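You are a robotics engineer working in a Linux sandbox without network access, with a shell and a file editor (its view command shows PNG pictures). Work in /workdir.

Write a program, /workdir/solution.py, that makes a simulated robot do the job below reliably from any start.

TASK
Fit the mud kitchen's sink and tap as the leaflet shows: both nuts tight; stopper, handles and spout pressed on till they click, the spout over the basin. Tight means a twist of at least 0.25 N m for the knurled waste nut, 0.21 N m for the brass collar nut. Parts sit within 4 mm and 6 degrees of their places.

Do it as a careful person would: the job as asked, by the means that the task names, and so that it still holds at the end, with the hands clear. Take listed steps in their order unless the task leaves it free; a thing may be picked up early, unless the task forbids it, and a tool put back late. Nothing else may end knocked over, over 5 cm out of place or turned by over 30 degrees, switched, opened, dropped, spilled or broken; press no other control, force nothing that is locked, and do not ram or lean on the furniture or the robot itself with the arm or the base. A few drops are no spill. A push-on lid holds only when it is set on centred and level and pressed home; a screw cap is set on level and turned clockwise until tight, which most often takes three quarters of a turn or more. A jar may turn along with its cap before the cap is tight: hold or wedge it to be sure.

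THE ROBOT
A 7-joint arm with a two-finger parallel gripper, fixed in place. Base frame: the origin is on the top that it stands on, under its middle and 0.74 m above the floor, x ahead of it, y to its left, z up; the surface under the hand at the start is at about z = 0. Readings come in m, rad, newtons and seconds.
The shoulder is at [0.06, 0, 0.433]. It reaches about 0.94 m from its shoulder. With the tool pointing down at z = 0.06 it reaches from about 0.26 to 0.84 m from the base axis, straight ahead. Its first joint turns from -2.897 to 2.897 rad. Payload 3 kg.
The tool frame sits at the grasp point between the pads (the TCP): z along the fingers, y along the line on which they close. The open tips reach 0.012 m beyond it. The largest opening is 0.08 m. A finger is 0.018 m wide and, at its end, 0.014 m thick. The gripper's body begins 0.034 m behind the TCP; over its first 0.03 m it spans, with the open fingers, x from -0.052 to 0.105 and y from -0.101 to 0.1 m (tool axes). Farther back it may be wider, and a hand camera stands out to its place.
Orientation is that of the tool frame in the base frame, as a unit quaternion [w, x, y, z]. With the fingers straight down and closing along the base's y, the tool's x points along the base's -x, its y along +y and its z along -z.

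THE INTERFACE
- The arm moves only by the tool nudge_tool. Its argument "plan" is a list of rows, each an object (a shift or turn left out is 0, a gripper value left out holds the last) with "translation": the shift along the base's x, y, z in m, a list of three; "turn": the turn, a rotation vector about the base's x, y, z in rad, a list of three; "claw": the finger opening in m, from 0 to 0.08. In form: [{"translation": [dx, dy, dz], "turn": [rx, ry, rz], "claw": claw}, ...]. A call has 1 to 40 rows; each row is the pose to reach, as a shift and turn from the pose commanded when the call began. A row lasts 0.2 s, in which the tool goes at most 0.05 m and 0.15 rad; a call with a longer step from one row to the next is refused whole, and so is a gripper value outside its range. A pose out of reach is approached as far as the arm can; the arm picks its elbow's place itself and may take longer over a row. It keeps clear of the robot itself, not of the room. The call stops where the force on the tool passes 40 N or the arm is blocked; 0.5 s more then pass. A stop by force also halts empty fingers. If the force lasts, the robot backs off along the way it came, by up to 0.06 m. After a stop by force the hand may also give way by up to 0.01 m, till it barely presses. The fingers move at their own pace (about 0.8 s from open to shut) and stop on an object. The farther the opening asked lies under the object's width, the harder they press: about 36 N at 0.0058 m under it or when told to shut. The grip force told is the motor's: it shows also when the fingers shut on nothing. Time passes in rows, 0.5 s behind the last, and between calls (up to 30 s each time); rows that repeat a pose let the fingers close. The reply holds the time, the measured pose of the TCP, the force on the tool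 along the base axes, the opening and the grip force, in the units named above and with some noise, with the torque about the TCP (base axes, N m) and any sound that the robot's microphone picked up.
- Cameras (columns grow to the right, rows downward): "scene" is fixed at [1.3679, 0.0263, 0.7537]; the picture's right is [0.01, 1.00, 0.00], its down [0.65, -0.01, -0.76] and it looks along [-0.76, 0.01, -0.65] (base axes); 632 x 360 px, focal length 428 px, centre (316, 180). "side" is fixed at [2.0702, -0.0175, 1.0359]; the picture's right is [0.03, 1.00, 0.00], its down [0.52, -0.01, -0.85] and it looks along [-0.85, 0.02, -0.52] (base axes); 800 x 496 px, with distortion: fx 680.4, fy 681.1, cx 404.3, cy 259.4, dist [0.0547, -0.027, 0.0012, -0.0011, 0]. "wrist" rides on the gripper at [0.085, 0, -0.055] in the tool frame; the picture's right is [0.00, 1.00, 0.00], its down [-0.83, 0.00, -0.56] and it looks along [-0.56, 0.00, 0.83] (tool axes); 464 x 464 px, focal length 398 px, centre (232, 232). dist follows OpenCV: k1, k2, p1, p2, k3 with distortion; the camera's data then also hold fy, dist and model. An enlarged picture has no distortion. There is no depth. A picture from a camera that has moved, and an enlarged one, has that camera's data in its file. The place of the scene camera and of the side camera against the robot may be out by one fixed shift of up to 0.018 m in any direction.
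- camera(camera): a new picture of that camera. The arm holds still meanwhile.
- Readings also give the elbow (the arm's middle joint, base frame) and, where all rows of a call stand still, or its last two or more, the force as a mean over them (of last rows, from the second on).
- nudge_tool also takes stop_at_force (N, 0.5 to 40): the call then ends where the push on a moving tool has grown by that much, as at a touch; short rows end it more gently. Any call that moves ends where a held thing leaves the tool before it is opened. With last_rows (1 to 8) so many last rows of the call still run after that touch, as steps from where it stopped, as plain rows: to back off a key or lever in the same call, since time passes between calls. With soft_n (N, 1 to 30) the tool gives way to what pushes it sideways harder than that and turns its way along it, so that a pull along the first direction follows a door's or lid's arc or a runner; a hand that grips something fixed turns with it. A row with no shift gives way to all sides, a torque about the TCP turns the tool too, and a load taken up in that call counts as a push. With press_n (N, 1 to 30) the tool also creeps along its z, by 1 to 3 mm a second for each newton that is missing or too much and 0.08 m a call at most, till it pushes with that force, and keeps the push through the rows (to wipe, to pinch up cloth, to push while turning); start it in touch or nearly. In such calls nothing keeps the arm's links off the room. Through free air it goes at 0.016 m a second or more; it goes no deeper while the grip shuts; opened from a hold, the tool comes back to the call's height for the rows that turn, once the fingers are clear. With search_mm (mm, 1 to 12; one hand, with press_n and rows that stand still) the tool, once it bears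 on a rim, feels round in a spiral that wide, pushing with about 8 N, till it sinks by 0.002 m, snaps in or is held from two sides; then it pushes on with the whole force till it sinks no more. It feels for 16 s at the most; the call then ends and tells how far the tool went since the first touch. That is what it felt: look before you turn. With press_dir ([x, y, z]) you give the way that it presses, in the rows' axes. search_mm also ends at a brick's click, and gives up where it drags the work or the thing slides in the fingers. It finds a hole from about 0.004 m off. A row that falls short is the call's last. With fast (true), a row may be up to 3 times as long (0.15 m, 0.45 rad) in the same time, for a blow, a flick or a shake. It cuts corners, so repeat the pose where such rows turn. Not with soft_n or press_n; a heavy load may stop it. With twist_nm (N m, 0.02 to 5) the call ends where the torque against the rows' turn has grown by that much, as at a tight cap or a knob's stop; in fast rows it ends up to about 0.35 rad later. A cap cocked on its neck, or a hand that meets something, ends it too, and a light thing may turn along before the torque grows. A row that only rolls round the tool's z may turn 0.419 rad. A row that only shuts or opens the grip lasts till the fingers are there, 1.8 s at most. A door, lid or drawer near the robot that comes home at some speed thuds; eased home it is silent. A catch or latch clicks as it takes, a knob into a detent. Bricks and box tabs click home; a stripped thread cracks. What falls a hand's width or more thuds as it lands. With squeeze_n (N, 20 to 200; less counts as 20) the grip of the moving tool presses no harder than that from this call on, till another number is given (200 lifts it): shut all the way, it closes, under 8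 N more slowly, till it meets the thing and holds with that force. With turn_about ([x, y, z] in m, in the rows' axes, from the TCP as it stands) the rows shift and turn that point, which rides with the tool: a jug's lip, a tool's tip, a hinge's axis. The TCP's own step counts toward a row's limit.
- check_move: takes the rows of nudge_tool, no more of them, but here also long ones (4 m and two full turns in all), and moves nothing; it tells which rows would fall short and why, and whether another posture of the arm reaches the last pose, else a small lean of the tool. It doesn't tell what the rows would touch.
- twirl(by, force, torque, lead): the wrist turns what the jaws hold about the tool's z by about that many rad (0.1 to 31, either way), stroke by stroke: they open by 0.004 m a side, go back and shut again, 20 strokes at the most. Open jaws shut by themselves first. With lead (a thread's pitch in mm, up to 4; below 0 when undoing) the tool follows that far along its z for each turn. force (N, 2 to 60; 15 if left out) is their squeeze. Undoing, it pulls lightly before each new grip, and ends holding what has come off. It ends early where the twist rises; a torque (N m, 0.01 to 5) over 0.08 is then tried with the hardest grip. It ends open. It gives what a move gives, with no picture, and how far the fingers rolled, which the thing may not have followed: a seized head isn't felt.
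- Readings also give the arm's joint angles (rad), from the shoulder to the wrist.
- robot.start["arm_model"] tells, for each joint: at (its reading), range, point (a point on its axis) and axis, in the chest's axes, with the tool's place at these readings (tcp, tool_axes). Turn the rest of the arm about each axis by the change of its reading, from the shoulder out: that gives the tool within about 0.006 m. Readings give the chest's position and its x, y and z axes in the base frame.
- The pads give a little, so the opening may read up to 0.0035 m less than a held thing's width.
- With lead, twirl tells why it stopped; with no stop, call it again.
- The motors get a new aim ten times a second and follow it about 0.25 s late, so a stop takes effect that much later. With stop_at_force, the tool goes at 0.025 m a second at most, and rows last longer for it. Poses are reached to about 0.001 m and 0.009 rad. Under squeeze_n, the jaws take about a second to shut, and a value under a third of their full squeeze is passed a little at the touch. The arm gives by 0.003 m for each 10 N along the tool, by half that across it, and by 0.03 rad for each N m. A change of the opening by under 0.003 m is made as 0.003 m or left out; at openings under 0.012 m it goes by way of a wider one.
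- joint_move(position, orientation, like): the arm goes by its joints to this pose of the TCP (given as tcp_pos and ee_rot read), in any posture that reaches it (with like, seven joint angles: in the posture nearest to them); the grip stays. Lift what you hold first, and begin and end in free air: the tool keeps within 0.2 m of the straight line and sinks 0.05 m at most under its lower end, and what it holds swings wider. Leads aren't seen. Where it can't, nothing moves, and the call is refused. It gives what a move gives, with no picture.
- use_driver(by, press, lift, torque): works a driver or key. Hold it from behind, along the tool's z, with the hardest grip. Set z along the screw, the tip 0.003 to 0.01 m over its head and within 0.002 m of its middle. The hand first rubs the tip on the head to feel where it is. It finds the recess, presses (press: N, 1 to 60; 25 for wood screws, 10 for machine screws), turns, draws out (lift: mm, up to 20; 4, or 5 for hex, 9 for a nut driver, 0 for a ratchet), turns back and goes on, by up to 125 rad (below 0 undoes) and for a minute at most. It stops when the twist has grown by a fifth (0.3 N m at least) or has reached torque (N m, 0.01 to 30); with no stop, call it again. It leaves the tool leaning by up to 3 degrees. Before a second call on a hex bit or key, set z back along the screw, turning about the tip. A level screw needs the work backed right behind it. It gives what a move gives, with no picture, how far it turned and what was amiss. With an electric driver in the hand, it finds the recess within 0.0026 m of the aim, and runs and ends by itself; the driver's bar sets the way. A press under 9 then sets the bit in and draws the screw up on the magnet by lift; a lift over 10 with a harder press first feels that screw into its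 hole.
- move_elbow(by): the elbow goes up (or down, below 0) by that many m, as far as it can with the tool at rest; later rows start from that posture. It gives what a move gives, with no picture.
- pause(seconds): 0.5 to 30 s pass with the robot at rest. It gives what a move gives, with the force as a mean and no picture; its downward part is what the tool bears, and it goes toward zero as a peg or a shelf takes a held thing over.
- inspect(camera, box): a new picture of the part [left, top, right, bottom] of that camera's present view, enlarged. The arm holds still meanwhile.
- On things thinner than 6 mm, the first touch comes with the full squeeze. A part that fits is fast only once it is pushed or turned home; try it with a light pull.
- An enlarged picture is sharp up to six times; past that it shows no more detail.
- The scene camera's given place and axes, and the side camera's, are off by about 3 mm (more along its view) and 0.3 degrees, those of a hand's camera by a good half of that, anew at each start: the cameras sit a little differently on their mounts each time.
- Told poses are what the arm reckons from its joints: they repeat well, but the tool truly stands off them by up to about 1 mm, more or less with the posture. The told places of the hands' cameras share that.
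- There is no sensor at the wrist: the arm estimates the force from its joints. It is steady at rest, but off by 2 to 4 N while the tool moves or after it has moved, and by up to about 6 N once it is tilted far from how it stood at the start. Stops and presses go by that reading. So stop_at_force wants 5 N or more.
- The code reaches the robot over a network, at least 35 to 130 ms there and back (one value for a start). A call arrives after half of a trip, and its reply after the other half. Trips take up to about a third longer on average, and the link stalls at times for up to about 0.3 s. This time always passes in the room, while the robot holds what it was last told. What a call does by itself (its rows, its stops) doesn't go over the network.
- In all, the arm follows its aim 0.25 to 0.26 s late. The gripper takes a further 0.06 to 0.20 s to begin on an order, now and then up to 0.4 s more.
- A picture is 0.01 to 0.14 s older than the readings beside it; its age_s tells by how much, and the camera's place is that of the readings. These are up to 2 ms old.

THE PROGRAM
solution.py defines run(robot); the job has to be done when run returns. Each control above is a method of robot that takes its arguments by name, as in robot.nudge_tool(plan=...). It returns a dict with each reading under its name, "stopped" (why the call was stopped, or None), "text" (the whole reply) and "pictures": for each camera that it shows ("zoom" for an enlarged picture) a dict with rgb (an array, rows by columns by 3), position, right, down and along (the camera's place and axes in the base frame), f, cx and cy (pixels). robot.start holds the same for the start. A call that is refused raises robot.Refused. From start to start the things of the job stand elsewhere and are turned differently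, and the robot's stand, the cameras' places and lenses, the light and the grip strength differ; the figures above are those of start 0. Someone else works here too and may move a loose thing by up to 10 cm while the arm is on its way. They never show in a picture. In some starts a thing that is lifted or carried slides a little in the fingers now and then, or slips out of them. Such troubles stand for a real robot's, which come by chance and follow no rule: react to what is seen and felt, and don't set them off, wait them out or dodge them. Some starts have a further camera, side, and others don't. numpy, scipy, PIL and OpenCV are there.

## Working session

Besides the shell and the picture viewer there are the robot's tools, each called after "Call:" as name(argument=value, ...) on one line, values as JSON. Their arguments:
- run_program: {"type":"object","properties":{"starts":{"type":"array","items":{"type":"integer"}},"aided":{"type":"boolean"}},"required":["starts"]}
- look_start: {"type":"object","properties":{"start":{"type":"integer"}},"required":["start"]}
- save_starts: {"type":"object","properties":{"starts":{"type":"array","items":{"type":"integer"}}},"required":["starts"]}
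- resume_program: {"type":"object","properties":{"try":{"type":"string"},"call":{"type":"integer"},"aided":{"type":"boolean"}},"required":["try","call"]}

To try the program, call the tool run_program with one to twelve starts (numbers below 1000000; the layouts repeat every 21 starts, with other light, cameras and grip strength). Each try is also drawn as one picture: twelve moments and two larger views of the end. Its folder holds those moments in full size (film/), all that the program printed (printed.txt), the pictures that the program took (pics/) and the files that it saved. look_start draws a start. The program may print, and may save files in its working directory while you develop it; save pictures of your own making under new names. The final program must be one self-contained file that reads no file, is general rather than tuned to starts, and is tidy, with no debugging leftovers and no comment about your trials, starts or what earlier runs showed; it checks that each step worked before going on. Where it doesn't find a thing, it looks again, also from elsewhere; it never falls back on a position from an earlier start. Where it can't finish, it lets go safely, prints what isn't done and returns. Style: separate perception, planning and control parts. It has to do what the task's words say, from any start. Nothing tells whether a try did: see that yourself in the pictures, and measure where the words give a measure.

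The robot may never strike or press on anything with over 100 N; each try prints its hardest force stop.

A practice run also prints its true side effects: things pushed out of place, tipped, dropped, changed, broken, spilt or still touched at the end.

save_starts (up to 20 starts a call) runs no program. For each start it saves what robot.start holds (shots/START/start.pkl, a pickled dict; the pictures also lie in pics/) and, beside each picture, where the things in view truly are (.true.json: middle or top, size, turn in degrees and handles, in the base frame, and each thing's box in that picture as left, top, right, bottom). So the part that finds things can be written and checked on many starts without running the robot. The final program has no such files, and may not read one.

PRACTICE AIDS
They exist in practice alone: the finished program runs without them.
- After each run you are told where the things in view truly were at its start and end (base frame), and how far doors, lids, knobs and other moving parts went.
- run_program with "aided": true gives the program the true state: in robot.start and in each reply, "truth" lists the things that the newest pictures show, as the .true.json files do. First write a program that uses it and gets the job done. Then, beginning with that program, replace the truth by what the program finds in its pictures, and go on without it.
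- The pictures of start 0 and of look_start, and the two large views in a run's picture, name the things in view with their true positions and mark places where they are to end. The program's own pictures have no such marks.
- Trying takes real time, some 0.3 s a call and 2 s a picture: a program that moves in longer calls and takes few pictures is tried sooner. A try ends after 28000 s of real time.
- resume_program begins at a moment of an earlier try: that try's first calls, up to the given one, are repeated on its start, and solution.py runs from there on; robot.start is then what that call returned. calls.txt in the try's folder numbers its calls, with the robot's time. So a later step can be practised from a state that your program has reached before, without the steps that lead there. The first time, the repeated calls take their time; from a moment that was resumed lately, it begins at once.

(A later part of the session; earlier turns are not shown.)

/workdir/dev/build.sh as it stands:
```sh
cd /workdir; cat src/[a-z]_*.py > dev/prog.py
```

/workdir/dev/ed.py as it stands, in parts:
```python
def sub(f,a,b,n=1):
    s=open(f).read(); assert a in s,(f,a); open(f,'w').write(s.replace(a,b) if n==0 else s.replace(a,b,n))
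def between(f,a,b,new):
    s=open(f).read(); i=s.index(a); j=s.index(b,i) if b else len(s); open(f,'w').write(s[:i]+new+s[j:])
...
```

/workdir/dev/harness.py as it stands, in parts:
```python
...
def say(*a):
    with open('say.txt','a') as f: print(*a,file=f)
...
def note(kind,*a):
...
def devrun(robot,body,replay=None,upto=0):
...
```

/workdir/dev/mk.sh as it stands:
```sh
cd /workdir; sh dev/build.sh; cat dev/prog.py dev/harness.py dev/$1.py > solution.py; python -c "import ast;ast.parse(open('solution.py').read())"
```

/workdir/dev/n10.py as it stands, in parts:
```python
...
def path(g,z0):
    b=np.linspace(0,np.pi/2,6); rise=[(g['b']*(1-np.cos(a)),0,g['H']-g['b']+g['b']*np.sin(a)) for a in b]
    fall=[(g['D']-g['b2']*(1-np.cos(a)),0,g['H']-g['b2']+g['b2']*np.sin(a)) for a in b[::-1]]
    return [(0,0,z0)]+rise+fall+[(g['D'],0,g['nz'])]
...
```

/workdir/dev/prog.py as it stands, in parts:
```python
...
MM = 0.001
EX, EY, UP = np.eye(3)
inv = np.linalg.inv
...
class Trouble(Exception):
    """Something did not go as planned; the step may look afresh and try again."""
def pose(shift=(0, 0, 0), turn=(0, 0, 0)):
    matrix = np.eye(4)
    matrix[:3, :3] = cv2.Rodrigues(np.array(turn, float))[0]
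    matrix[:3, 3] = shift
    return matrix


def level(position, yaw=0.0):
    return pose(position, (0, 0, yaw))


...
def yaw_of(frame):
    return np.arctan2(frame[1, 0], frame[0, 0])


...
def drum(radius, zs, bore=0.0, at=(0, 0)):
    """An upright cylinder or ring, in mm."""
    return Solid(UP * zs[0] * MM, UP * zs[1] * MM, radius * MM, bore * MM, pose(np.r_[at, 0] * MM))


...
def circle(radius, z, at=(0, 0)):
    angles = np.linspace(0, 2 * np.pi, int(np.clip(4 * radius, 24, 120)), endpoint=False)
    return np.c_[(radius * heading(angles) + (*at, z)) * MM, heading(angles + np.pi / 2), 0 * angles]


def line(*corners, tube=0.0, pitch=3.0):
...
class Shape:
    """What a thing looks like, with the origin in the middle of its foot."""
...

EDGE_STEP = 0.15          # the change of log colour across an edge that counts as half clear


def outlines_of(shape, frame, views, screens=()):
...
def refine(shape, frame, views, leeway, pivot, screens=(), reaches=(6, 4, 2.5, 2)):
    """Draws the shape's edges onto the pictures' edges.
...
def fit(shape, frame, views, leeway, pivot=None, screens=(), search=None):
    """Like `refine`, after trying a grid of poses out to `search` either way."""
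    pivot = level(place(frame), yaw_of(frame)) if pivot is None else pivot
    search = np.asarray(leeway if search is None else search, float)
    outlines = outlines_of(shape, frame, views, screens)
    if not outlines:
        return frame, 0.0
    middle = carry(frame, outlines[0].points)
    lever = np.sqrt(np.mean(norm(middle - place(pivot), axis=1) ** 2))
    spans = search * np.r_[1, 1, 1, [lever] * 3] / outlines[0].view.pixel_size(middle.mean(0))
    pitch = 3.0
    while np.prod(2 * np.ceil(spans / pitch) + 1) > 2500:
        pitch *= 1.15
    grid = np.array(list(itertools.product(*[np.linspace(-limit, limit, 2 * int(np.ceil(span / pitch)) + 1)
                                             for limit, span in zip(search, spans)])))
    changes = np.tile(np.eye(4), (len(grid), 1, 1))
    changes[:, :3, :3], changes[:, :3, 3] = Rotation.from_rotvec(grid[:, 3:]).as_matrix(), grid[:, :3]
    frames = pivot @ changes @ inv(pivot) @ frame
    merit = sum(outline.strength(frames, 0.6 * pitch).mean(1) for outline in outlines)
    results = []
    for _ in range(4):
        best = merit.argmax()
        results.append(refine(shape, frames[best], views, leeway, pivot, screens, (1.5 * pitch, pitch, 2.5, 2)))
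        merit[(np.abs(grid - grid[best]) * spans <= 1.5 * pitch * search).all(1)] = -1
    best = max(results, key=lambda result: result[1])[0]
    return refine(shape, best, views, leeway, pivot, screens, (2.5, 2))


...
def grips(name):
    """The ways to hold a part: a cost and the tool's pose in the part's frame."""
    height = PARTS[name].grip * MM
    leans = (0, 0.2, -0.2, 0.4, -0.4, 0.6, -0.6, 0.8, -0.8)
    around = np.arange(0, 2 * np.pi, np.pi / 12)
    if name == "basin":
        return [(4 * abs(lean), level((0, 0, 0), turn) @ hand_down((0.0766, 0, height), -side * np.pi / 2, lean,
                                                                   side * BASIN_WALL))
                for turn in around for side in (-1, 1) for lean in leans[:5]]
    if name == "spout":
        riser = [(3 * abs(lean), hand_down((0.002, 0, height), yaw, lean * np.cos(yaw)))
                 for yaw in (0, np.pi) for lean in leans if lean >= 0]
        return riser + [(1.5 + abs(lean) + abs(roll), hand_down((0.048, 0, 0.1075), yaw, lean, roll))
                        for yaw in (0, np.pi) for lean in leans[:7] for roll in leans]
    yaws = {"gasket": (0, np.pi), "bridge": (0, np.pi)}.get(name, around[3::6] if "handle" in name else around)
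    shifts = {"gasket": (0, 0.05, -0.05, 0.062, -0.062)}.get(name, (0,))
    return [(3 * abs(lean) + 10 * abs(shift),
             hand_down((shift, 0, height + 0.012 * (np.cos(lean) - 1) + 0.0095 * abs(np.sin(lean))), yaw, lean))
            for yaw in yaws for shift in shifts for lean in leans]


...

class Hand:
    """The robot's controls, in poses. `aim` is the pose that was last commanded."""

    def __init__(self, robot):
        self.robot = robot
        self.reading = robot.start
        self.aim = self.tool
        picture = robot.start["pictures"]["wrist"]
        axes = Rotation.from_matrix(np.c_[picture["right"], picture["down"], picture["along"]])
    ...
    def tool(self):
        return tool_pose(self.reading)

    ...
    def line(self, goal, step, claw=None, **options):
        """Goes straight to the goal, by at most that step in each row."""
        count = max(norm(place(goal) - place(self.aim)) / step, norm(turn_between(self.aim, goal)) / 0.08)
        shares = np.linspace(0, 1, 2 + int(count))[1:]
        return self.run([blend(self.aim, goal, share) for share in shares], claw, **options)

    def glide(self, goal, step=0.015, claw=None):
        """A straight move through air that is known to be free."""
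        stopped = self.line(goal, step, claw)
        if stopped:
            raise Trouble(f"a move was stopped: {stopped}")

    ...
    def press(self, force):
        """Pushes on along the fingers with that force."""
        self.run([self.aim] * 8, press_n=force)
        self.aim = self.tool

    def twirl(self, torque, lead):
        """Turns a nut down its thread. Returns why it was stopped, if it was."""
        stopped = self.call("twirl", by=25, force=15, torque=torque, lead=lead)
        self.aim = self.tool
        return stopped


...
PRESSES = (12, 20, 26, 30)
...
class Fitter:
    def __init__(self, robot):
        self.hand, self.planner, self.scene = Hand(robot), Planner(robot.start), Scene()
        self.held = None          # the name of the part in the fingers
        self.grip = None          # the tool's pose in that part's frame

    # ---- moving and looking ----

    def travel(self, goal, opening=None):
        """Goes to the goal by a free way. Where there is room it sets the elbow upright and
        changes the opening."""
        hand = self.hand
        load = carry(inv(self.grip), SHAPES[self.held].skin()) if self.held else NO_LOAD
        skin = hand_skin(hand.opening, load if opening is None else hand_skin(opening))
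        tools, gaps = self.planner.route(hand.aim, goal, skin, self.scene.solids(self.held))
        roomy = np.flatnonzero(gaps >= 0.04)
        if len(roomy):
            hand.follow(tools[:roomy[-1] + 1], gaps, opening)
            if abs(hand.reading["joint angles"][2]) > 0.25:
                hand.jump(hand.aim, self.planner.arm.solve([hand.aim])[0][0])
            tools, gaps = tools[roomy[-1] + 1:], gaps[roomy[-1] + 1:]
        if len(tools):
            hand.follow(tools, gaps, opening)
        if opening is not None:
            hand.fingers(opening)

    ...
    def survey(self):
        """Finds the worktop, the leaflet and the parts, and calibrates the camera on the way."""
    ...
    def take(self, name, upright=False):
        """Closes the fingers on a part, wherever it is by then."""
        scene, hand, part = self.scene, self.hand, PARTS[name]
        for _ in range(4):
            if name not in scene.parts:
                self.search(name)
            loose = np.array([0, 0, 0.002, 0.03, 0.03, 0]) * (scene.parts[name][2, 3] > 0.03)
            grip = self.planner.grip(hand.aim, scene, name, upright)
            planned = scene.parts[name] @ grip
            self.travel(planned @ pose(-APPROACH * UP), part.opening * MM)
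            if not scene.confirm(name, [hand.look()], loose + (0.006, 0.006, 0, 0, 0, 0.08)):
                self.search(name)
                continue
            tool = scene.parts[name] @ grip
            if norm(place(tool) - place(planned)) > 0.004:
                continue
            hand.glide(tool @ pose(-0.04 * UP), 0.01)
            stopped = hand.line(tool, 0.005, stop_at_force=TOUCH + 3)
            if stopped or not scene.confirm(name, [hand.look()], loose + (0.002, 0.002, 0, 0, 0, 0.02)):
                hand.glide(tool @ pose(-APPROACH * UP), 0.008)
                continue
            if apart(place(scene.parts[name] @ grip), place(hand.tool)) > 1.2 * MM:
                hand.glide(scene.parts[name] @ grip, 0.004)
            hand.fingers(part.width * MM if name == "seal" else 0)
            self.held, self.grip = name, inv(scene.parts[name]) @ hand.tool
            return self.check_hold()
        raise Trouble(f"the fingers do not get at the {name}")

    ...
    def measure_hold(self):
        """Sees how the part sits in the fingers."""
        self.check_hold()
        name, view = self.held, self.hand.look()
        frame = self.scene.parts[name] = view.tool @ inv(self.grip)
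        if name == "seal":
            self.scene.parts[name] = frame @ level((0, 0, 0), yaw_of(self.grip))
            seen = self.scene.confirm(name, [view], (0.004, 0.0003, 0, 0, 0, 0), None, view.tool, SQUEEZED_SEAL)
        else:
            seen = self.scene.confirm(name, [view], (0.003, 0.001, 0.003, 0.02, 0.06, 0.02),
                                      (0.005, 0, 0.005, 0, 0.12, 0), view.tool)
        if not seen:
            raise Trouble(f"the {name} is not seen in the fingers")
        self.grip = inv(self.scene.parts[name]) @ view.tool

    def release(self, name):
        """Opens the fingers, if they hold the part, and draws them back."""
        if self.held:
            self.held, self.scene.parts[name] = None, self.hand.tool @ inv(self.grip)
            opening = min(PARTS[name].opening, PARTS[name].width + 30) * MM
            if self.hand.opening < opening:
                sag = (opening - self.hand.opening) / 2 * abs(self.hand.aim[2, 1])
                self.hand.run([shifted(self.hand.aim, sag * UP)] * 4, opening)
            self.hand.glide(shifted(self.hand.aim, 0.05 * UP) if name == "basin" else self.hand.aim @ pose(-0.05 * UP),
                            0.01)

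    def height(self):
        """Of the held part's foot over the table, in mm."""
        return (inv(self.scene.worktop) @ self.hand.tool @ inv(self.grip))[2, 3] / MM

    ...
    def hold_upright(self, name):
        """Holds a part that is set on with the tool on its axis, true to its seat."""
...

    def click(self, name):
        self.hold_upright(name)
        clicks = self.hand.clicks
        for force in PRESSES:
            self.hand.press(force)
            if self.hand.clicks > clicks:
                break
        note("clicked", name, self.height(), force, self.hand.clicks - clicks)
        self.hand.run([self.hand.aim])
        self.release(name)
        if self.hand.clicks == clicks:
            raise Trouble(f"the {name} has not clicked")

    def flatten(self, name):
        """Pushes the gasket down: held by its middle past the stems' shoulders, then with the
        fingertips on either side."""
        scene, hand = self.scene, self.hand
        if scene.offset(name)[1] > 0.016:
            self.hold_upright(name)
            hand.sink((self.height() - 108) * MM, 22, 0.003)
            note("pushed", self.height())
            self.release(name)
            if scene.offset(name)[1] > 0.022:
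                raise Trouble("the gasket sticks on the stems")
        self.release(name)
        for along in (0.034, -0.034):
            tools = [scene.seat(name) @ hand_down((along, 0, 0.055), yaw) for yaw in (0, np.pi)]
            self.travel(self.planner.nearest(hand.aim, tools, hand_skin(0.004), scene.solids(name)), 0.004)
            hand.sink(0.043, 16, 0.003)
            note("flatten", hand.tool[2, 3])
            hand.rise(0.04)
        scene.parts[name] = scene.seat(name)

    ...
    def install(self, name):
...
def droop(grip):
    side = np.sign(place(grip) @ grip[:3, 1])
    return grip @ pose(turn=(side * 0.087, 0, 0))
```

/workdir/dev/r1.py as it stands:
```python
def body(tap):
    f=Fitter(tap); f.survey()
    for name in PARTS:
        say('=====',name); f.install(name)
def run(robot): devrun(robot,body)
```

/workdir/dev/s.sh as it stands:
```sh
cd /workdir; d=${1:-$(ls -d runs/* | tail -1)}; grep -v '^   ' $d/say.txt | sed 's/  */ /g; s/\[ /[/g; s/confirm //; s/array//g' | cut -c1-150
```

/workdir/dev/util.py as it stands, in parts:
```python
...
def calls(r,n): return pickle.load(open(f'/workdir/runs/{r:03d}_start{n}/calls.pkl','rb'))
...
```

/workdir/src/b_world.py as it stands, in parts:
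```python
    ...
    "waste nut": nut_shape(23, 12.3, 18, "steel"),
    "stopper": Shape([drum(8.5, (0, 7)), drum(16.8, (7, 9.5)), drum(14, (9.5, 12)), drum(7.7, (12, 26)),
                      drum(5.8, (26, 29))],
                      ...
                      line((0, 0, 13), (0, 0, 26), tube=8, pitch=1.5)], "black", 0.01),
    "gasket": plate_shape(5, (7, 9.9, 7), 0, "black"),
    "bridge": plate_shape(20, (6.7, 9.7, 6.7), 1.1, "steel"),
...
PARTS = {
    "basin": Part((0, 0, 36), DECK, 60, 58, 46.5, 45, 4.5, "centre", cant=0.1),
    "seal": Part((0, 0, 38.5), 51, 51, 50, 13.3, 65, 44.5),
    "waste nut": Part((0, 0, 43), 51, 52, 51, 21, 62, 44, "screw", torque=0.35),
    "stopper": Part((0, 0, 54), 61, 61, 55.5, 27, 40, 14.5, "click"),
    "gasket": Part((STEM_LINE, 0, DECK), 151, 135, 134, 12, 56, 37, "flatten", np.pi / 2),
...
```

```bash
cd /workdir; cat dev/util.py dev/ov.py dev/rp.py dev/ed.py; sh dev/s.sh runs/034_start6 | tail -40; ls runs | tail -20; ls runs/030_start0 runs/030_start0/pics | head -80
```

```text
import sys,pickle,glob,json; sys.path.insert(0,'/workdir/dev')
import numpy as np, cv2
from prog import *
from vis0 import sheet
np.set_printoptions(precision=2,suppress=True,linewidth=200)
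def L(r,n=6): return pickle.load(open(f'/workdir/runs/{r:03d}_start{n}/log.pkl','rb'))
def truth0(n):
    T={}
    for f in glob.glob(f'/workdir/shots/{n}/pics/*.true.json'):
        for t in json.load(open(f))['things']: T[t['name']]=t
    return T
ca=unit(np.array([-0.5625,0,0.8268])); M0=np.eye(4); M0[:3,:3]=np.c_[[0,1,0],np.cross(ca,[0,1,0]),ca]; M0[:3,3]=[.085,0,-.055]
C6=np.array([1.41,0.59,0.48,2.89,1.17,0.63])*1e-3
M6=np.load('/workdir/dev/mount6.npy')
def V(e,M=M6):
    T=np.eye(4); T[:3,:3]=e['R']; T[:3,3]=e['p']; return View(e['pic'],T,e['w'],M)
def overlay(view,items,scale=1,crop=None,screens=()):
    im=view.rgb.copy(); o=np.zeros(2)
    if crop is not None:
        c,h=crop; o=np.clip(np.round(c-h),0,464-2*h).astype(int); im=im[o[1]:o[1]+2*h,o[0]:o[0]+2*h]; scale=scale*232/h
    im=cv2.resize(im,None,fx=scale,fy=scale,interpolation=cv2.INTER_CUBIC)
    for sh,T in items:
        ol=Outline(sh,T,view,screens)
        for u in (ol.pixels(T)-o)*scale-0.5: cv2.circle(im,tuple(np.round(u*16).astype(int).tolist()),14,(255,255,0),-1,cv2.LINE_AA,4)
    return im
TN={'basin':'small steel basin','seal':'red waste seal','waste nut':'knurled waste nut','stopper':'black sink stopper','gasket':'black tap gasket','bridge':'chrome tap bridge','collar nut':'brass collar nut','red handle':'red tap handle','blue handle':'blue tap handle','spout':'swan neck spout'}
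def true_pose(T,name):
    t=T[TN[name]]
    if name=='spout':
        g=T['black tap gasket']; u=heading(np.radians(t['yaw']+90))
        if (np.array(t['centre'])-g['centre'])@u<0: u=-u
        return level([*(np.array(t['centre'])+u*0.0405)[:2],0.01],np.arctan2(-u[1],-u[0]))
    return level([*t['centre'][:2],t['foot_top_z'][0]],np.radians(t['yaw']))
def calls(r,n): return pickle.load(open(f'/workdir/runs/{r:03d}_start{n}/calls.pkl','rb'))
def told_mount(start):
    p=start['pictures']['wrist']; return inv(tool_pose(start))@pose(p['position'],Rotation.from_matrix(np.c_[p['right'],p['down'],p['along']]).as_rotvec())
def views(r,n,M=None):
    d=calls(r,n); out=[]; last=d['start']; M=told_mount(last) if M is None else M
    for i,(name,k,rep) in enumerate(d['calls']):
        if isinstance(rep,Exception): continue
        if 'tcp_pos' in rep: last=rep
        for cam,p in rep.get('pictures',{}).items():
            if cam in('wrist','zoom'): v=View(p,tool_pose(last),last['gripper_width'],M); v.n=i+1; out.append(v)
    return out
"""ov.py run start call[:name][:z] ... : overlays of the noted fits"""
from util import *
import os
r,n=int(sys.argv[1]),int(sys.argv[2]); N=pickle.load(open(f'/workdir/runs/{r:03d}_start{n}/notes.pkl','rb'))
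Vs={v.n:v for v in views(r,n)}; ims=[]
for a in sys.argv[3:]:
    zoom=a.endswith('z'); raw=a.startswith('r'); c=int(a.strip('zr')); v=Vs[c]; items=[]
    for e in N:
        if e[0]==c and e[1]!='calib':
            v.camera=e[3][-1]; items.append((WORKTOP if e[1]=='worktop' else SHAPES[e[1]],e[2]))
    crop=(v.project(spot(items[0][1],z=items[0][0].top/2)),120) if zoom and items else None
    im=overlay(v,[] if raw else items,1,crop); cv2.putText(im,a,(5,20),0,0.6,(255,0,255),2); ims.append(im)
sheet(ims,min(4,len(ims)),0.85 if len(ims)>3 else 1)
"""offline replay: rp.py run start [upto] ; runs the present code against a record"""
import sys,os; os.chdir('/workdir/dev'); 
if os.path.exists('say.txt'): os.remove('say.txt')
exec(open('/workdir/solution.py').read())
class R:
    Refused=RuntimeError; start=None
    def __getattr__(s,n):
        def f(**k): say('LIVE',n,{a:b for a,b in k.items() if a!='plan'},k.get('plan',[0])[-1]); raise SystemExit
        return f
Tap.save=lambda s:None
try: devrun(R(),body,f'/workdir/runs/{int(sys.argv[1]):03d}_start{sys.argv[2]}/calls.pkl',int(sys.argv[3]) if len(sys.argv)>3 else 10**6)
except SystemExit: pass
def sub(f,a,b,n=1):
    s=open(f).read(); assert a in s,(f,a); open(f,'w').write(s.replace(a,b) if n==0 else s.replace(a,b,n))
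def between(f,a,b,new):
    s=open(f).read(); i=s.index(a); j=s.index(b,i) if b else len(s); open(f,'w').write(s[:i]+new+s[j:])
A,B,C,D,E,G,H=['/workdir/src/'+x for x in ('a_geometry.py','b_world.py','c_perception.py','d_finders.py','e_planning.py','g_control.py','h_job.py')]
* 61 basin sup 0.80 col 1.00 [434.7 -348.7 34.7] d [1.4 1.5 -12.1] r [0.003 -0.009 0. ]
* 61 inspect basin [0.002 -0.001 0.009]
===== seal
* 65 seal sup 0.77 col 0.88 [288.7 -590.5 15.4] d [0.4 1.1 0. ] r [0. 0. 0.]
* 69 seal sup 0.65 col 0.90 [288.7 -590.6 15.4] d [-0. -0. 0.] r [0. 0. 0.]
* 73 seal sup 0.62 col 0.82 [289. -590.5 55. ] d [-0.2 -0.2 -0. ] r [0. 0. 0.]
* 77 seal sup 0.70 col 0.82 [433.7 -350. 65.6] d [0.2 0.2 -0. ] r [-0. -0. 0.]
* 82 set on seal 49.7949 [-0.571 0.288 -0.205]
* 87 seal sup 0.88 col 0.76 [433.9 -349.1 45.1] d [0.5 1.1 1. ] r [0.008 -0.004 -0. ]
* 87 inspect seal [0.001 0.007 0.009]
===== waste nut
* 91 waste nut sup 0.87 col 0.95 [258.9 -696.1 0. ] d [1.3 -0.5 0. ] r [0. 0. 0.]
* 95 waste nut sup 0.88 col 0.98 [258.9 -696. 0. ] d [-0.1 0.1 0. ] r [0. 0. 0.]
* 99 waste nut sup 0.88 col 0.97 [259.3 -696.1 40.4] d [0.2 -0.5 -0.2] r [-0.003 -0.001 0. ]
* 103 waste nut sup 0.91 col 1.00 [433.8 -349.4 65.5] d [0.1 0. -0. ] r [-0.002 0.002 -0. ]
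* 108 set on waste nut 50.3412 [-0.19 0.142 -0.659]
* 111 screwed waste nut 43.3316 the twist at the wrist rose to the torque asked for
* 116 waste nut sup 0.87 col 1.00 [434.5 -349.4 44.8] d [1.2 0.7 -2. ] r [0.001 -0.004 0. ]
* 116 inspect waste nut [0.001 0.002 0.004]
===== stopper
* 119 stopper sup 0.79 col 0.84 [332.4 -672.8 0. ] d [0.6 0.4 0. ] r [0. 0. 0.]
* 123 stopper sup 0.74 col 0.88 [332.5 -673. 0. ] d [0.2 -0.2 0. ] r [0. 0. 0.]
* 127 stopper sup 0.59 col 0.98 [331.2 -675.6 40. ] d [-3. -0.4 -0.2] r [0.003 -0.137 -0. ]
* 132 stopper sup 0.68 col 0.98 [432.2 -348.2 80.3] d [2.6 -0. -4.6] r [-0.001 -0.155 0. ]
* 137 set on stopper 63.45 [-0.464 -0.503 7.95 ]
# the stopper does not go onto its seat; trying again
* 140 stopper sup 0.74 col 0.98 [433.8 -351.4 95. ] d [-0.6 0.1 -2. ] r [-0.002 -0.117 0. ]
* 143 stopper sup 0.68 col 0.98 [433.2 -349.7 80.1] d [1.6 0.1 -3.7] r [-0.001 -0.103 0. ]
* 146 set on stopper 72.0103 [0.026 0.565 16.51 ]
# the stopper does not go onto its seat; trying again
* 149 stopper sup 0.68 col 0.97 [433. -350. 100.7] d [-0.6 -0.1 0.9] r [0.009 0.015 0. ]
# the stopper cannot be brought to its seat in this grip; trying again
* 152 stopper sup 0.69 col 0.99 [432.9 -350.2 130.2] d [-0.2 -0.1 0.3] r [0.003 0.007 0. ]
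Traceback (most recent call last):
 File "solution.py", line 1486, in devrun
 File "solution.py", line 1493, in body
 File "solution.py", line 1422, in install
<run_path>.Trouble: the stopper could not be fitted

real time 330
027_start1
027_start2
027_start3
027_start4
027_start5
027_start6
027_start7
027_start8
027_start9
028_start6
029_start0
029_start6
030_start0
031_start6
032_start0
032_start6
033_start0
033_start6
034_start0
034_start6
runs/030_start0:
calls.pkl
calls.txt
film
film.png
pics
printed.txt
say.txt
solution.py

runs/030_start0/pics:
000_scene.json
000_scene.png
000_side.json
000_side.png
000_wrist.json
000_wrist.png
003_zoom.json
003_zoom.png
007_zoom.json
007_zoom.png
012_zoom.json
012_zoom.png
016_zoom.json
016_zoom.png
023_zoom.json
023_zoom.png
028_zoom.json
028_zoom.png
034_zoom.json
034_zoom.png
040_zoom.json
040_zoom.png
047_zoom.json
047_zoom.png
052_zoom.json
052_zoom.png
056_zoom.json
056_zoom.png
060_zoom.json
060_zoom.png
065_zoom.json
065_zoom.png
070_zoom.json
070_zoom.png
075_zoom.json
075_zoom.png
080_zoom.json
080_zoom.png
087_zoom.json
087_zoom.png
092_zoom.json
092_zoom.png
099_zoom.json
099_zoom.png
102_zoom.json
102_zoom.png
108_zoom.json
108_zoom.png
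113_zoom.json
113_zoom.png
119_zoom.json
119_zoom.png
125_zoom.json
125_zoom.png
129_zoom.json
129_zoom.png
132_zoom.json
132_zoom.png
138_zoom.json
138_zoom.png
141_zoom.json
141_zoom.png
147_zoom.json
147_zoom.png
150_zoom.json
150_zoom.png
154_zoom.json
154_zoom.png
160_zoom.json
```

```bash
cd /workdir; python - <<'E'
import json
d=json.load(open('shots/6/pics/000_scene.true.json')) if __import__('os').path.exists('shots/6/pics/000_scene.true.json') else None
print(json.dumps(d)[:4000])
E
ls shots/6 shots/6/pics; cat runs/034_start0/printed.txt | tail; sh dev/s.sh runs/034_start0 | tail -30
```

```text
{"time_s": 0.0, "things": [{"name": "small steel basin", "centre": [0.474, -0.654, 0.031], "size": [0.182, 0.182, 0.061], "yaw": 86.0, "tilt": 0, "foot_top_z": [0.0, 0.061], "box": [189, 235, 269, 311]}, {"name": "red waste seal", "centre": [0.289, -0.59, 0.018], "size": [0.048, 0.048, 0.004], "yaw": 98.0, "tilt": 0, "foot_top_z": [0.016, 0.02], "box": [202, 205, 221, 221]}, {"name": "black tap gasket", "centre": [0.292, -0.055, 0.023], "size": [0.16, 0.038, 0.005], "yaw": 82.0, "tilt": 0, "foot_top_z": [0.02, 0.025], "box": [329, 101, 376, 129]}, {"name": "chrome tap bridge", "centre": [0.396, 0.01, 0.01], "size": [0.16, 0.038, 0.02], "yaw": 95.0, "tilt": 0, "foot_top_z": [0.0, 0.02], "box": [370, 106, 410, 143]}, {"name": "knurled waste nut", "centre": [0.259, -0.696, 0.009], "size": [0.046, 0.046, 0.018], "yaw": 88.0, "tilt": 0, "foot_top_z": [0.0, 0.018], "box": [162, 222, 182, 240]}, {"name": "black sink stopper", "centre": [0.333, -0.673, 0.015], "size": [0.034, 0.034, 0.029], "yaw": 124.0, "tilt": 0, "foot_top_z": [0.0, 0.029], "box": [188, 238, 202, 251]}, {"name": "brass collar nut", "centre": [0.517, -0.129, 0.007], "size": [0.032, 0.032, 0.013], "yaw": 101.0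, "tilt": 0, "foot_top_z": [0.0, 0.013], "box": [386, 166, 397, 177]}, {"name": "red tap handle", "centre": [0.483, -0.052, 0.013], "size": [0.044, 0.044, 0.026], "yaw": 47.0, "tilt": 0, "foot_top_z": [0.0, 0.026], "box": [392, 142, 407, 155]}, {"name": "blue tap handle", "centre": [0.524, 0.028, 0.013], "size": [0.044, 0.044, 0.026], "yaw": 120.0, "tilt": 0, "foot_top_z": [0.0, 0.026], "box": [420, 136, 435, 149]}, {"name": "swan neck spout", "centre": [0.252, 0.01, 0.069], "size": [0.024, 0.107, 0.116], "yaw": -8.0, "tilt": 2, "foot_top_z": [0.01, 0.128], "box": [346, 71, 372, 98]}, {"name": "leaflet", "centre": [0.065, -0.417, 0.133], "size": [0.42, 0.193, 0.265], "yaw": 100.0, "tilt": 0, "foot_top_z": [0.0, 0.265], "box": [116, 32, 286, 198]}, {"name": "ribbed seal rest", "centre": [0.289, -0.59, 0.008], "size": [0.08, 0.06, 0.016], "yaw": 98.0, "tilt": 0, "foot_top_z": [0.0, 0.016], "box": [194, 199, 231, 232]}]}
shots/6:
pics
start.pkl

shots/6/pics:
000_scene.json
000_scene.png
000_scene.true.json
000_side.json
000_side.png
000_side.true.json
000_wrist.json
000_wrist.png
000_wrist.true.json
the stopper has not clicked; trying again
the stopper has not clicked; trying again
the stopper has not clicked; trying again
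* 94 waste nut sup 0.92 col 0.92 [655.5 -337.9 40. ] d [0.6 0.3 -0.4] r [-0.001 0.003 -0. ]
* 98 waste nut sup 0.84 col 0.94 [555.3 60.2 65.6] d [-0.5 -0. 0.3] r [0. -0.005 -0. ]
* 103 set on waste nut 52.717 [0.101 0.025 1.717]
* 106 screwed waste nut 42.6186 the twist at the wrist rose to the torque asked for
* 110 waste nut sup 0.91 col 0.98 [554.3 58.9 44. ] d [-0.7 -0.3 -2.4] r [-0.006 0.01 -0. ]
* 110 inspect waste nut [0.001 0.002 0.011]
===== stopper
* 114 stopper sup 0.79 col 0.91 [640.8 -425.1 0. ] d [-1. -0. 0.] r [0. 0. 0.]
* 118 stopper sup 0.71 col 0.94 [640.8 -425.2 0. ] d [0.1 -0.1 0. ] r [0. 0. 0.]
* 122 stopper sup 0.61 col 0.95 [642.2 -426.7 40.6] d [-2.2 0.5 -0.8] r [-0.002 -0.132 0. ]
* 126 stopper sup 0.67 col 1.00 [552.2 58.6 75.3] d [2.6 0.2 0.3] r [-0.01 0.134 -0.001]
* 131 set on stopper 55.1063 [-0.297 0.207 -0.394]
* 135 clicked stopper 55.0056 30 0
# the stopper has not clicked; trying again
* 142 stopper sup 0.78 col 0.97 [554.4 59.6 54.3] d [0.3 0.2 -0.2] r [0.01 0.004 -0. ]
* 146 stopper sup 0.77 col 0.98 [554.8 59.6 54.5] d [0. -0.4 0.2] r [-0.02 -0.007 -0. ]
* 152 clicked stopper 54.9413 30 0
# the stopper has not clicked; trying again
* 159 stopper sup 0.80 col 0.98 [554.5 59.4 54.3] d [-0.1 0. -0. ] r [0.006 0. -0. ]
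* 165 stopper sup 0.78 col 1.00 [554.6 59.2 54.2] d [-0.2 -0.2 -0.1] r [0.002 0.007 -0. ]
* 169 stopper sup 0.77 col 1.00 [554.2 59.5 54.5] d [0.3 0.5 0.4] r [-0.006 -0.008 0. ]
* 175 clicked stopper 54.6816 30 0
# the stopper has not clicked; trying again
Traceback (most recent call last):
 File "solution.py", line 1486, in devrun
 File "solution.py", line 1493, in body
 File "solution.py", line 1422, in install
<run_path>.Trouble: the stopper could not be fitted

real time 460
```

```bash
cd /workdir/dev; python ov.py 34 6 r123z 123z r127z 127z 2>&1 | tail -3; cat n8.py; sed -n 1,40p ../runs/030_start0/say.txt | cut -c1-150 | grep -v '^   ' | head
```

```text
from util import *
import prog
def circ(r,z,at=(0,0),n=60):
    a=np.linspace(0,2*np.pi,n,endpoint=False); return np.c_[(r*heading(a)+(*at,z))*MM,heading(a+np.pi/2),0*a]
def ln(a,b,tube=0,n=12):
    a=np.array(a,float); d=np.array(b)-a; return np.array([[*(a+d*(i+.5)/n)*MM,*unit(d),tube*MM] for i in range(n)])
def pfit(Vs,T,build,g0,solids,free6,reaches=(14,8,5,4,3,3),fixed={}):
    names=list(g0); nv=len(Vs); x=np.r_[np.zeros(6),list(g0.values()),np.zeros(2*nv)]; ng=len(names)
    def un(x): return T@pose(x[:3]*MM*free6[:3],x[3:6]*0.01*free6[3:]),dict(zip(names,x[6:6+ng])),x[6+ng:].reshape(-1,2)
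    def pts(g,F,v):
        rows=np.vstack(build(g)); side=rows[:,6:]*unit(np.cross(rows[:,3:6],rows[:,:3]-place(inv(F)@v.camera))); both=rows[:,6]>0
        return np.vstack([rows[:,:3]+side,(rows[:,:3]-side)[both]]),np.vstack([rows[:,3:6],rows[both,3:6]])
    for reach in reaches:
        F,g,off=un(x); obs=[]
        for v,o2 in zip(Vs,off):
            P,Wy=pts(g,F,v); seen=v.sees(carry(F,P),[s.at(F) for s in solids(g)])
            o=Outline.__new__(Outline); o.view=v; o.points=P[seen]; o.ways=Wy[seen]
            obs.append((v,seen,*o.match(shifted(F,v.camera[:3,:2]@o2*MM),reach)))
        def res(x):
            F,g,off=un(x)
            return np.concatenate([((v.project(carry(shifted(F,v.camera[:3,:2]@o2*MM),pts(g,F,v)[0][seen]))-t)*nn).sum(1)*w for (v,seen,t,nn,w),o2 in zip(obs,off)]+[np.repeat(off.ravel(),4)*2,x[:6]*1e-3,(x[6:6+ng]-list(g0.values()))*0.3])
        r=least_squares(res,x,loss='cauchy',f_scale=reach/3); x=r.x
    F,g,off=un(x); print('  pos',place(F)*1e3,x[3:6],'off',off.ravel(),'med %.2f'%np.median(np.abs(r.fun))); print('  ',{k:round(float(v),2) for k,v in g.items()})
    return [overlay(v,[(Shape(solids(g),build(g)),shifted(F,v.camera[:3,:2]@o2*MM))]) for v,o2 in zip(Vs,off)],F
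if __name__=='__main__':
    V=views(30,0,np.load('mount0.npy')); T=truth0(0); ims=[]
    XY=np.array([1,1,0,0,0,0.])
    def ring(g): return [circ(g['r1'],g['h']),circ(g['r2'],g['z2']),circ(g['i1'],g['h']),circ(g['i2'],g['z3']),circ(g['r3'],g['z0'])]
    def rs(g): return [drum(g['r2']-.3,(g['z0'],g['z2']),g['i2']+.2),drum(g['r1']-.2,(0.5,g['h']-.1),g['i1']+.2)]
    print('collar'); ims+=pfit([V[4],V[5],V[7]],shifted(true_pose(T,'collar nut'),(0,0,0)),ring,dict(h=13,r1=14.6,r2=15.5,z2=12,i1=10.1,i2=9.1,z3=12,r3=15.5,z0=1),rs,XY)[0][:2]
    print('nut'); ims+=pfit(V[20:24],true_pose(T,'waste nut'),ring,dict(h=18,r1=21.7,r2=22.5,z2=17,i1=13.3,i2=12.3,z3=17,r3=22.5,z0=1),rs,XY)[0][:2]
    print('seal'); ims+=pfit([V[16],V[18],V[19]],true_pose(T,'seal'),lambda g:[circ(g['r'],g['h']),circ(g['r'],g['z0']),circ(g['i'],g['h']),circ(g['i'],g['z0'])],dict(r=24,h=4,z0=0,i=13.3),lambda g:[drum(g['r'],(g['z0'],g['h']),g['i'])],XY)[0][1:2]
    print('stopper'); ims+=pfit(V[24:28],true_pose(T,'stopper'),lambda g:[circ(g['r1'],g['z1']),circ(g['r2'],g['z2']),circ(g['k'],g['kz']),circ(g['t'],g['tz']),ln((0,0,14),(0,0,25),g['k2'])],dict(r1=17,z1=8,r2=16.5,z2=11,k=7.5,kz=26.5,t=5.5,tz=29,k2=7.5),lambda g:[drum(g['r2']-.2,(g['z1'],g['z2'])),drum(g['k']-.3,(11,g['kz']))],XY)[0][1:3]
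    print('basin'); ims+=pfit(V[28:32],true_pose(T,'basin'),lambda g:[circ(g['r'],g['h']),circ(g['i'],g['iz']),circ(g['o'],g['oz'])],dict(r=90.5,h=61,i=78,iz=61,o=13.15,oz=1),lambda g:[drum(88,(57,59),81)],XY,(6,4,3,2,2))[0][1:2]
    sheet(ims,4,1)
```

View /workdir/v.png

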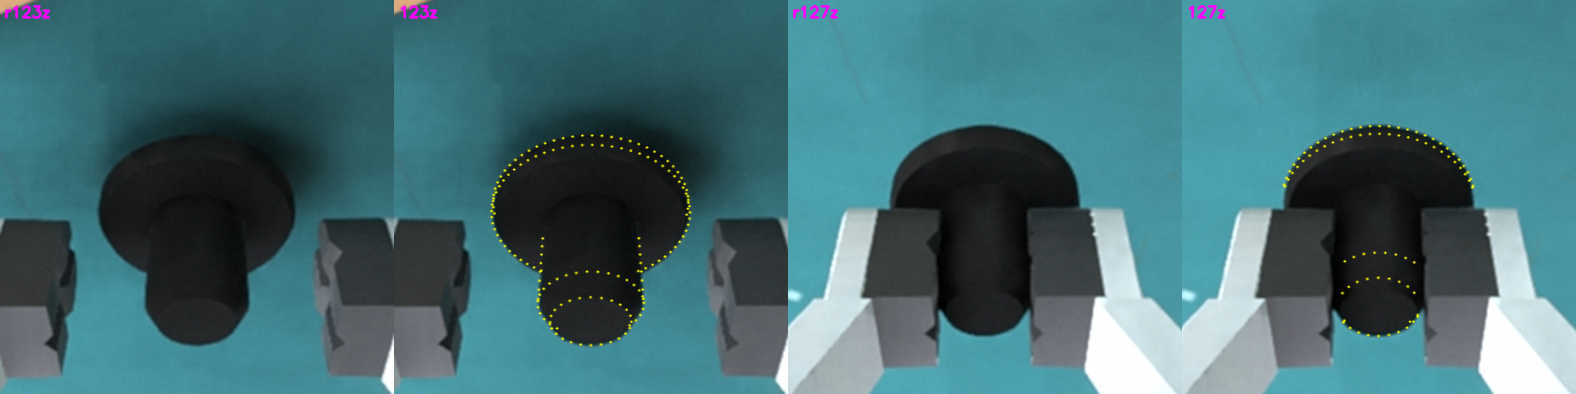

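```bash
cd /workdir/dev; python - <<'E'
from util import *
d=calls(34,0)['calls']
for i in list(range(129,139)):
    n,k,r=d[i]
    print(i+1,n,{a:b for a,b in k.items() if a!='plan'},k.get('plan',[0])[-1] if 'plan' in k else '')
    if 'tcp_pos' in r: print('    ',r['tcp_pos'],r['wrist_force'],[l for l in r['text'].split('\n') if l.split(':')[0] not in ('clock','tcp_pos','ee_rot','wrist_force','moment','gripper_width','grasp_force','joint angles','elbow','chest position','chest axes',"joints allow a turn about the tool's z of")])
print(d[131][2].keys())
for i in range(102,107):
    n,k,r=d[i]
    print(i+1,n,{a:b for a,b in k.items() if a!='plan'})
    if 'tcp_pos' in r: print('    ',r['tcp_pos'],r['wrist_force'],[l for l in r['text'].split('\n') if l.split(':')[0] not in ('clock','tcp_pos','ee_rot','wrist_force','moment','gripper_width','grasp_force','joint angles','elbow','chest position','chest axes',"joints allow a turn about the tool's z of")])
E
```

```text
130 nudge_tool {'stop_at_force': 7} {'translation': [-0.00045780808124717964, -5.409611828974259e-05, -0.003310838115945333], 'turn': [-0.0015918364679760248, -0.0027976520171267656, -0.0007212064519238194]}
     [0.5543, 0.0604, 0.0884] [0.3, -0.3, 1.8] []
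131 nudge_tool {'stop_at_force': 7} {'translation': [0.0, 0.0, -0.013704665177250053], 'turn': [0.0, 0.0, 0.0]}
     [0.5546, 0.0595, 0.0813] [1.9, -0.4, -0.9] ['heard: snap', "stopped in row 4: the force on the tool changed by as much as was asked; the commanded pose now lies on the row's line, as far along as the tool got"]
132 nudge_tool {'press_n': 12} {'translation': [0.0, 0.0, 0.0], 'turn': [0.0, 0.0, 0.0]}
     [0.5546, 0.0594, 0.0813] [-3.2, -1.2, 11.6] ['mean force: [-3.32, -1.71, 11.61]']
133 nudge_tool {'press_n': 20} {'translation': [0.0, 0.0, 0.0], 'turn': [0.0, 0.0, 0.0]}
     [0.5546, 0.0594, 0.0813] [-6.3, -1.5, 19.3] ['mean force: [-6.27, -1.64, 19.09]']
134 nudge_tool {'press_n': 26} {'translation': [0.0, 0.0, 0.0], 'turn': [0.0, 0.0, 0.0]}
     [0.5547, 0.0595, 0.0812] [-9.0, -1.9, 24.8] ['mean force: [-9.01, -1.73, 25.33]']
135 nudge_tool {'press_n': 30} {'translation': [0.0, 0.0, 0.0], 'turn': [0.0, 0.0, 0.0]}
     [0.5547, 0.0595, 0.0812] [-10.6, -1.8, 29.4] ['mean force: [-10.7, -1.81, 29.41]']
136 nudge_tool {} {'translation': [0.0, 0.0, 0.0], 'turn': [0.0, 0.0, 0.0]}
     [0.5547, 0.0595, 0.0812] [-10.4, -1.8, 29.3] ['mean force: [-10.62, -1.8, 29.6]']
137 nudge_tool {} {'translation': [0.0, 0.0, 0.00016830380248654409], 'turn': [0.0, 0.0, 0.0], 'claw': 0.04}
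     [0.5552, 0.0602, 0.0773] [-1.1, 1.9, 3.4] ['stops so far: 1, the hardest at 62 N', 'stopped in row 1: the force on the tool passed its limit at 62 N (the readings are from after the stop); the commanded pose is now the measured one']
138 nudge_tool {} {'translation': [-0.001069816047240768, 0.00012400186002790164, 0.049988399825997384], 'turn': [0.0, 0.0, 0.0]}
     [0.5542, 0.0595, 0.1277] [0.3, 0.8, -1.7] ['stops so far: 1, the hardest at 62 N']
139 nudge_tool {'stop_at_force': 20} {'translation': [6.981604724076718e-05, -0.0008240018600279009, 0.03041160017400263], 'turn': [-0.0019105203404467246, -0.0005321449325228463, -0.0019505312376287736]}
     [0.5543, 0.0588, 0.1585] [0.2, 0.2, -0.1] ['stops so far: 1, the hardest at 62 N']
dict_keys(['stopped', 'text', 'clock', 'tcp_pos', 'ee_rot', 'wrist_force', 'mean force', 'moment', 'gripper_width', 'grasp_force', 'joint angles', 'elbow', "joints allow a turn about the tool's z of", 'chest position', 'chest axes', 'pictures'])
103 nudge_tool {'stop_at_force': 7}
     [0.5552, 0.0606, 0.0732] [-1.8, -0.1, 3.1] ["stopped in row 2: the force on the tool changed by as much as was asked; the commanded pose now lies on the row's line, as far along as the tool got"]
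104 nudge_tool {'press_n': 10}
     [0.5552, 0.0606, 0.0732] [-3.7, -0.3, 9.4] ['mean force: [-3.53, -0.32, 9.09]']
105 twirl {'by': 25, 'force': 15, 'torque': 0.35, 'lead': 1.5}
     [0.5551, 0.0599, 0.0635] [0.2, 0.1, 0.8] ['mean force: [0.44, 0.18, 0.47]', 'fingers rolled: 15.882', 'strokes: 6']
106 twirl {'by': 25, 'force': 15, 'torque': 0.35, 'lead': 1.5}
     [0.5543, 0.0593, 0.0631] [1.0, -0.6, 0.1] ['mean force: [1.09, -0.53, 0.17]', 'fingers rolled: 3.648', 'strokes: 4', 'stopped: the twist at the wrist rose to the torque asked for']
107 nudge_tool {}
     [0.5542, 0.0594, 0.1131] [0.9, -0.2, -1.2] []
```

```bash
cd /workdir/dev; python - <<'E'
from ed import *
between(B,'    "stopper": Shape(','    "gasket": plate_shape','''    "stopper": Shape([drum(8.5, (0, 7)), drum(16.6, (7, 11.8)), drum(7.4, (11.8, 26)), drum(5.6, (26, 29))],
                     [circle(17, 7.3), circle(16.8, 12), circle(5.9, 29),
                      line((0, 0, 13), (0, 0, 26), tube=7.7, pitch=1.5)], "black", 0.012),
''')
sub(C,'''    results = []
    for _ in range(4):
        best = merit.argmax()''','''    unmoved, support = refine(shape, frame, views, leeway, pivot, screens, (3, 2.5, 2))
    results = [(unmoved, support + DOUBT)]
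    for _ in range(4):
        best = merit.argmax()''')
sub(C,'''    best = max(results, key=lambda result: result[1])[0]
    return refine(shape, best, views, leeway, pivot, screens, (2.5, 2))''','''    best = max(results, key=lambda result: result[1])[0]
    return (unmoved, support) if best is unmoved else refine(shape, best, views, leeway, pivot, screens, (2.5, 2))''')
sub(C,'''EDGE_STEP = 0.15          # the change of log colour across an edge that counts as half clear
''','''EDGE_STEP = 0.15          # the change of log colour across an edge that counts as half clear
DOUBT = 0.04              # a pose away from the expected one has to fit better by this much
''')
sub(G,'''    def twirl(self''','''    def ease(self):
        """Takes back the push along the fingers, so that they can open without a jolt."""
        for _ in range(4):
            push = -self.tool[:3, 2] @ self.reading["wrist_force"]
            if push > 6:
                self.run([self.aim @ pose(-0.8 * ARM_GIVE * (push - 2) * UP)] * 2)
        self.aim = self.tool

    def twirl(self''')
sub(G,'''class Hand:''','''ARM_GIVE = 0.3 * MM       # along the tool, for each newton


class Hand:''')
sub(H,'''        self.grip = None          # the tool's pose in that part's frame
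''','''        self.grip = None          # the tool's pose in that part's frame
        self.first_grip = None    # and what that was when the part was taken
''')
sub(H,'''        hand = self.hand
        load =''','''        hand = self.hand
        hand.aim = hand.tool
        load =''')
sub(H,'''                hand.glide(scene.parts[name] @ grip, 0.004)
''','''                hand.aim = hand.tool
                hand.glide(scene.parts[name] @ grip, 0.004)
''')
sub(H,'''            self.held, self.grip = name, inv(scene.parts[name]) @ hand.tool
''','''            self.held, self.grip = name, inv(scene.parts[name]) @ hand.tool
            self.first_grip = droop(self.grip) if name == "basin" else self.grip
''')
sub(H,'''view.tool @ inv(self.grip)
        if name == "seal":
            self.scene.parts[name] = frame @ level((0, 0, 0), yaw_of(self.grip))''','''view.tool @ inv(self.first_grip)
        if name == "seal":
            self.scene.parts[name] = frame @ level((0, 0, 0), yaw_of(self.first_grip))''')
sub(H,'''            if name == "basin":
                self.grip = droop(self.grip)
''','''            self.hand.clicks = 0
''')
sub(H,'''        if self.held:
            self.held, self.scene.parts[name] = None''','''        if self.held:
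            self.hand.ease()
            self.held, self.scene.parts[name] = None''')
between(H,'    def click(self, name):','    def flatten(','''    def click(self, name):
        self.hold_upright(name)
        for force in PRESSES:
            self.hand.press(force)
            if self.hand.clicks:
                break
        note("clicked", name, self.height(), force, self.hand.clicks)
        self.release(name)
        if not self.hand.clicks:
            raise Trouble(f"the {name} has not clicked")

''')
open('r2.py','w').write('''def body(tap):
    f=Fitter(tap); f.survey()
    for name in list(PARTS)[4:]:
        say('=====',name); f.install(name)
def run(robot): devrun(robot,body)
''')
E
sh mk.sh r1; python rp.py 34 6 127; grep -v '^   ' say.txt | tail -12 | cut -c1-160;  python rp.py 34 0 127; grep -v '^   ' say.txt | tail -8 | cut -c1-160
```

```text
* 99 confirm waste nut sup 0.88 col 0.97 [ 259.4 -695.9   40.2] d [-0.1 -0.5 -0. ] r [-0.002 -0.004  0.   ]
* 103 confirm waste nut sup 0.92 col 1.00 [ 433.7 -349.5   65.5] d [ 0.4 -0.4 -0.3] r [-0.002  0.001 -0.   ]
* 108 set on waste nut 50.3537 [-0.207  0.108 -0.646]
* 111 screwed waste nut 43.3437 the twist at the wrist rose to the torque asked for
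* 116 confirm waste nut sup 0.84 col 0.98 [ 433.8 -350.1   43.8] d [ 0.5  0.  -3. ] r [ 0.008 -0.017  0.   ]
* 116 inspect waste nut [0.001 0.001 0.018]
===== stopper
* 119 confirm stopper sup 0.73 col 0.77 [ 332.4 -673.     0. ] d [0.5 0.1 0. ] r [0. 0. 0.]
* 123 confirm stopper sup 0.64 col 0.78 [ 332.6 -673.1    0. ] d [ 0.1 -0.   0. ] r [0. 0. 0.]
* 127 confirm stopper sup 0.74 col 0.96 [ 332.1 -673.6   39.5] d [-0.7 -0.1  0.3] r [-0.005 -0.005  0.   ]
LIVE nudge_tool {} {'translation': [0.10252699351635924, 0.32232884546783996, 0.06840155609480322], 'turn': [0.006440466588548805, 0.0022920968685155255, -0.392
real time 21
* 110 inspect waste nut [0.001 0.002 0.011]
===== stopper
* 114 confirm stopper sup 0.70 col 0.82 [ 640.9 -425.1    0. ] d [-1.1 -0.7  0. ] r [0. 0. 0.]
* 118 confirm stopper sup 0.65 col 0.80 [ 640.9 -425.3    0. ] d [-0.  -0.2  0. ] r [0. 0. 0.]
* 122 confirm stopper sup 0.75 col 1.00 [ 640.9 -425.    40.1] d [-0.1  0.2 -0.3] r [ 0.002 -0.005 -0.   ]
* 126 confirm stopper sup 0.86 col 1.00 [552.4  58.6  75.2] d [ 0.3  0.6 -0.4] r [-0.007 -0.002  0.   ]
LIVE nudge_tool {'stop_at_force': 7} {'translation': [-0.0003501538783020619, 0.00032268864122457497, -0.0034204644570390713], 'turn': [-8.015764433260168e-05, 
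real time 23
```

```bash
cd /workdir/dev; sh mk.sh r2
```

```text
(no output)
```

Call:
run_program(starts=[0,6])

```text
start 0: the program ran to its end; ended at 160 s after 102 calls; force stops 0; side effects: none; picture: runs/035_start0/film.png
truly, at the start (base frame, m): small steel basin middle [0.781, -0.14, 0.031], turned 110.0 degrees; red waste seal middle [0.585, -0.215, 0.018], turned 102.0 degrees; black tap gasket middle [0.225, 0.234, 0.023], turned 144.0 degrees; chrome tap bridge middle [0.345, 0.259, 0.01], turned 130.0 degrees; knurled waste nut middle [0.656, -0.338, 0.009], turned 125.0 degrees; black sink stopper middle [0.641, -0.425, 0.015], turned 119.0 degrees; brass collar nut middle [0.462, 0.253, 0.007], turned 104.0 degrees; red tap handle middle [0.438, 0.324, 0.013], turned 130.0 degrees; blue tap handle middle [0.285, 0.379, 0.013], turned 152.0 degrees; swan neck spout middle [0.149, 0.23, 0.069], turned 54.0 degrees; tap parts board middle [0.197, 0.229, 0.015], turned 144.0 degrees
truly, at the end (base frame, m): small steel basin middle [0.781, -0.14, 0.031], turned 110.0 degrees; red waste seal middle [0.585, -0.215, 0.018], turned 102.0 degrees; black tap gasket middle [0.459, -0.037, 0.124], turned 135.0 degrees; chrome tap bridge middle [0.345, 0.259, 0.01], turned 130.0 degrees; knurled waste nut middle [0.656, -0.338, 0.009], turned 125.0 degrees; black sink stopper middle [0.641, -0.425, 0.015], turned 119.0 degrees; brass collar nut middle [0.462, 0.253, 0.007], turned 104.0 degrees; red tap handle middle [0.438, 0.324, 0.013], turned 130.0 degrees; blue tap handle middle [0.285, 0.379, 0.013], turned 152.0 degrees; swan neck spout middle [0.149, 0.23, 0.069], turned 54.0 degrees; leaflet middle [0.343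, -0.255, 0.133], turned 146.0 degrees; ribbed seal rest middle [0.585, -0.215, 0.008], turned 102.0 degrees; tap parts board middle [0.197, 0.229, 0.015], turned 144.0 degrees
a move was stopped: stopped in row 5: the held thing left the tool; the commanded pose is now the measured one; trying again
the gasket sticks on the stems; trying again
the gasket sticks on the stems; trying again

start 6: the program ran to its end; ended at 180 s after 118 calls; force stops 3, the hardest at 68 N; side effects: none; picture: runs/035_start6/film.png
truly, at the start (base frame, m): small steel basin middle [0.474, -0.654, 0.031], turned 86.0 degrees; red waste seal middle [0.289, -0.59, 0.018], turned 98.0 degrees; black tap gasket middle [0.292, -0.055, 0.023], turned 82.0 degrees; chrome tap bridge middle [0.396, 0.01, 0.01], turned 95.0 degrees; knurled waste nut middle [0.259, -0.696, 0.009], turned 88.0 degrees; black sink stopper middle [0.333, -0.673, 0.015], turned 124.0 degrees; brass collar nut middle [0.517, -0.129, 0.007], turned 101.0 degrees; red tap handle middle [0.483, -0.052, 0.013], turned 47.0 degrees; blue tap handle middle [0.524, 0.028, 0.013], turned 120.0 degrees; swan neck spout middle [0.252, 0.01, 0.069], turned -8.0 degrees; leaflet middle [0.065, -0.417, 0.133], turned 100.0 degrees; ribbed seal rest middle [0.289, -0.59, 0.008], turned 98.0 degrees
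truly, at the end (base frame, m): small steel basin middle [0.474, -0.654, 0.031], turned 86.0 degrees; red waste seal middle [0.289, -0.59, 0.018], turned 98.0 degrees; black tap gasket middle [0.299, -0.349, 0.112], turned 90.0 degrees; chrome tap bridge middle [0.396, 0.01, 0.01], turned 95.0 degrees; knurled waste nut middle [0.259, -0.696, 0.009], turned 88.0 degrees; black sink stopper middle [0.333, -0.673, 0.015], turned 124.0 degrees; brass collar nut middle [0.517, -0.129, 0.007], turned 101.0 degrees; red tap handle middle [0.483, -0.052, 0.013], turned 47.0 degrees; blue tap handle middle [0.524, 0.028, 0.013], turned 120.0 degrees; swan neck spout middle [0.252, 0.01, 0.069], turned -8.0 degrees; leaflet middle [0.065, -0.417, 0.133], turned 100.0 degrees; tap parts board middle [0.274, -0.032, 0.015], turned 82.0 degrees
a move was stopped: stopped in row 1: the force on the tool passed its limit at 43 N (the readings are from after the stop); the commanded pose is now the measured one; trying again
the gasket is not home; trying again
the gasket is not home; trying again
```

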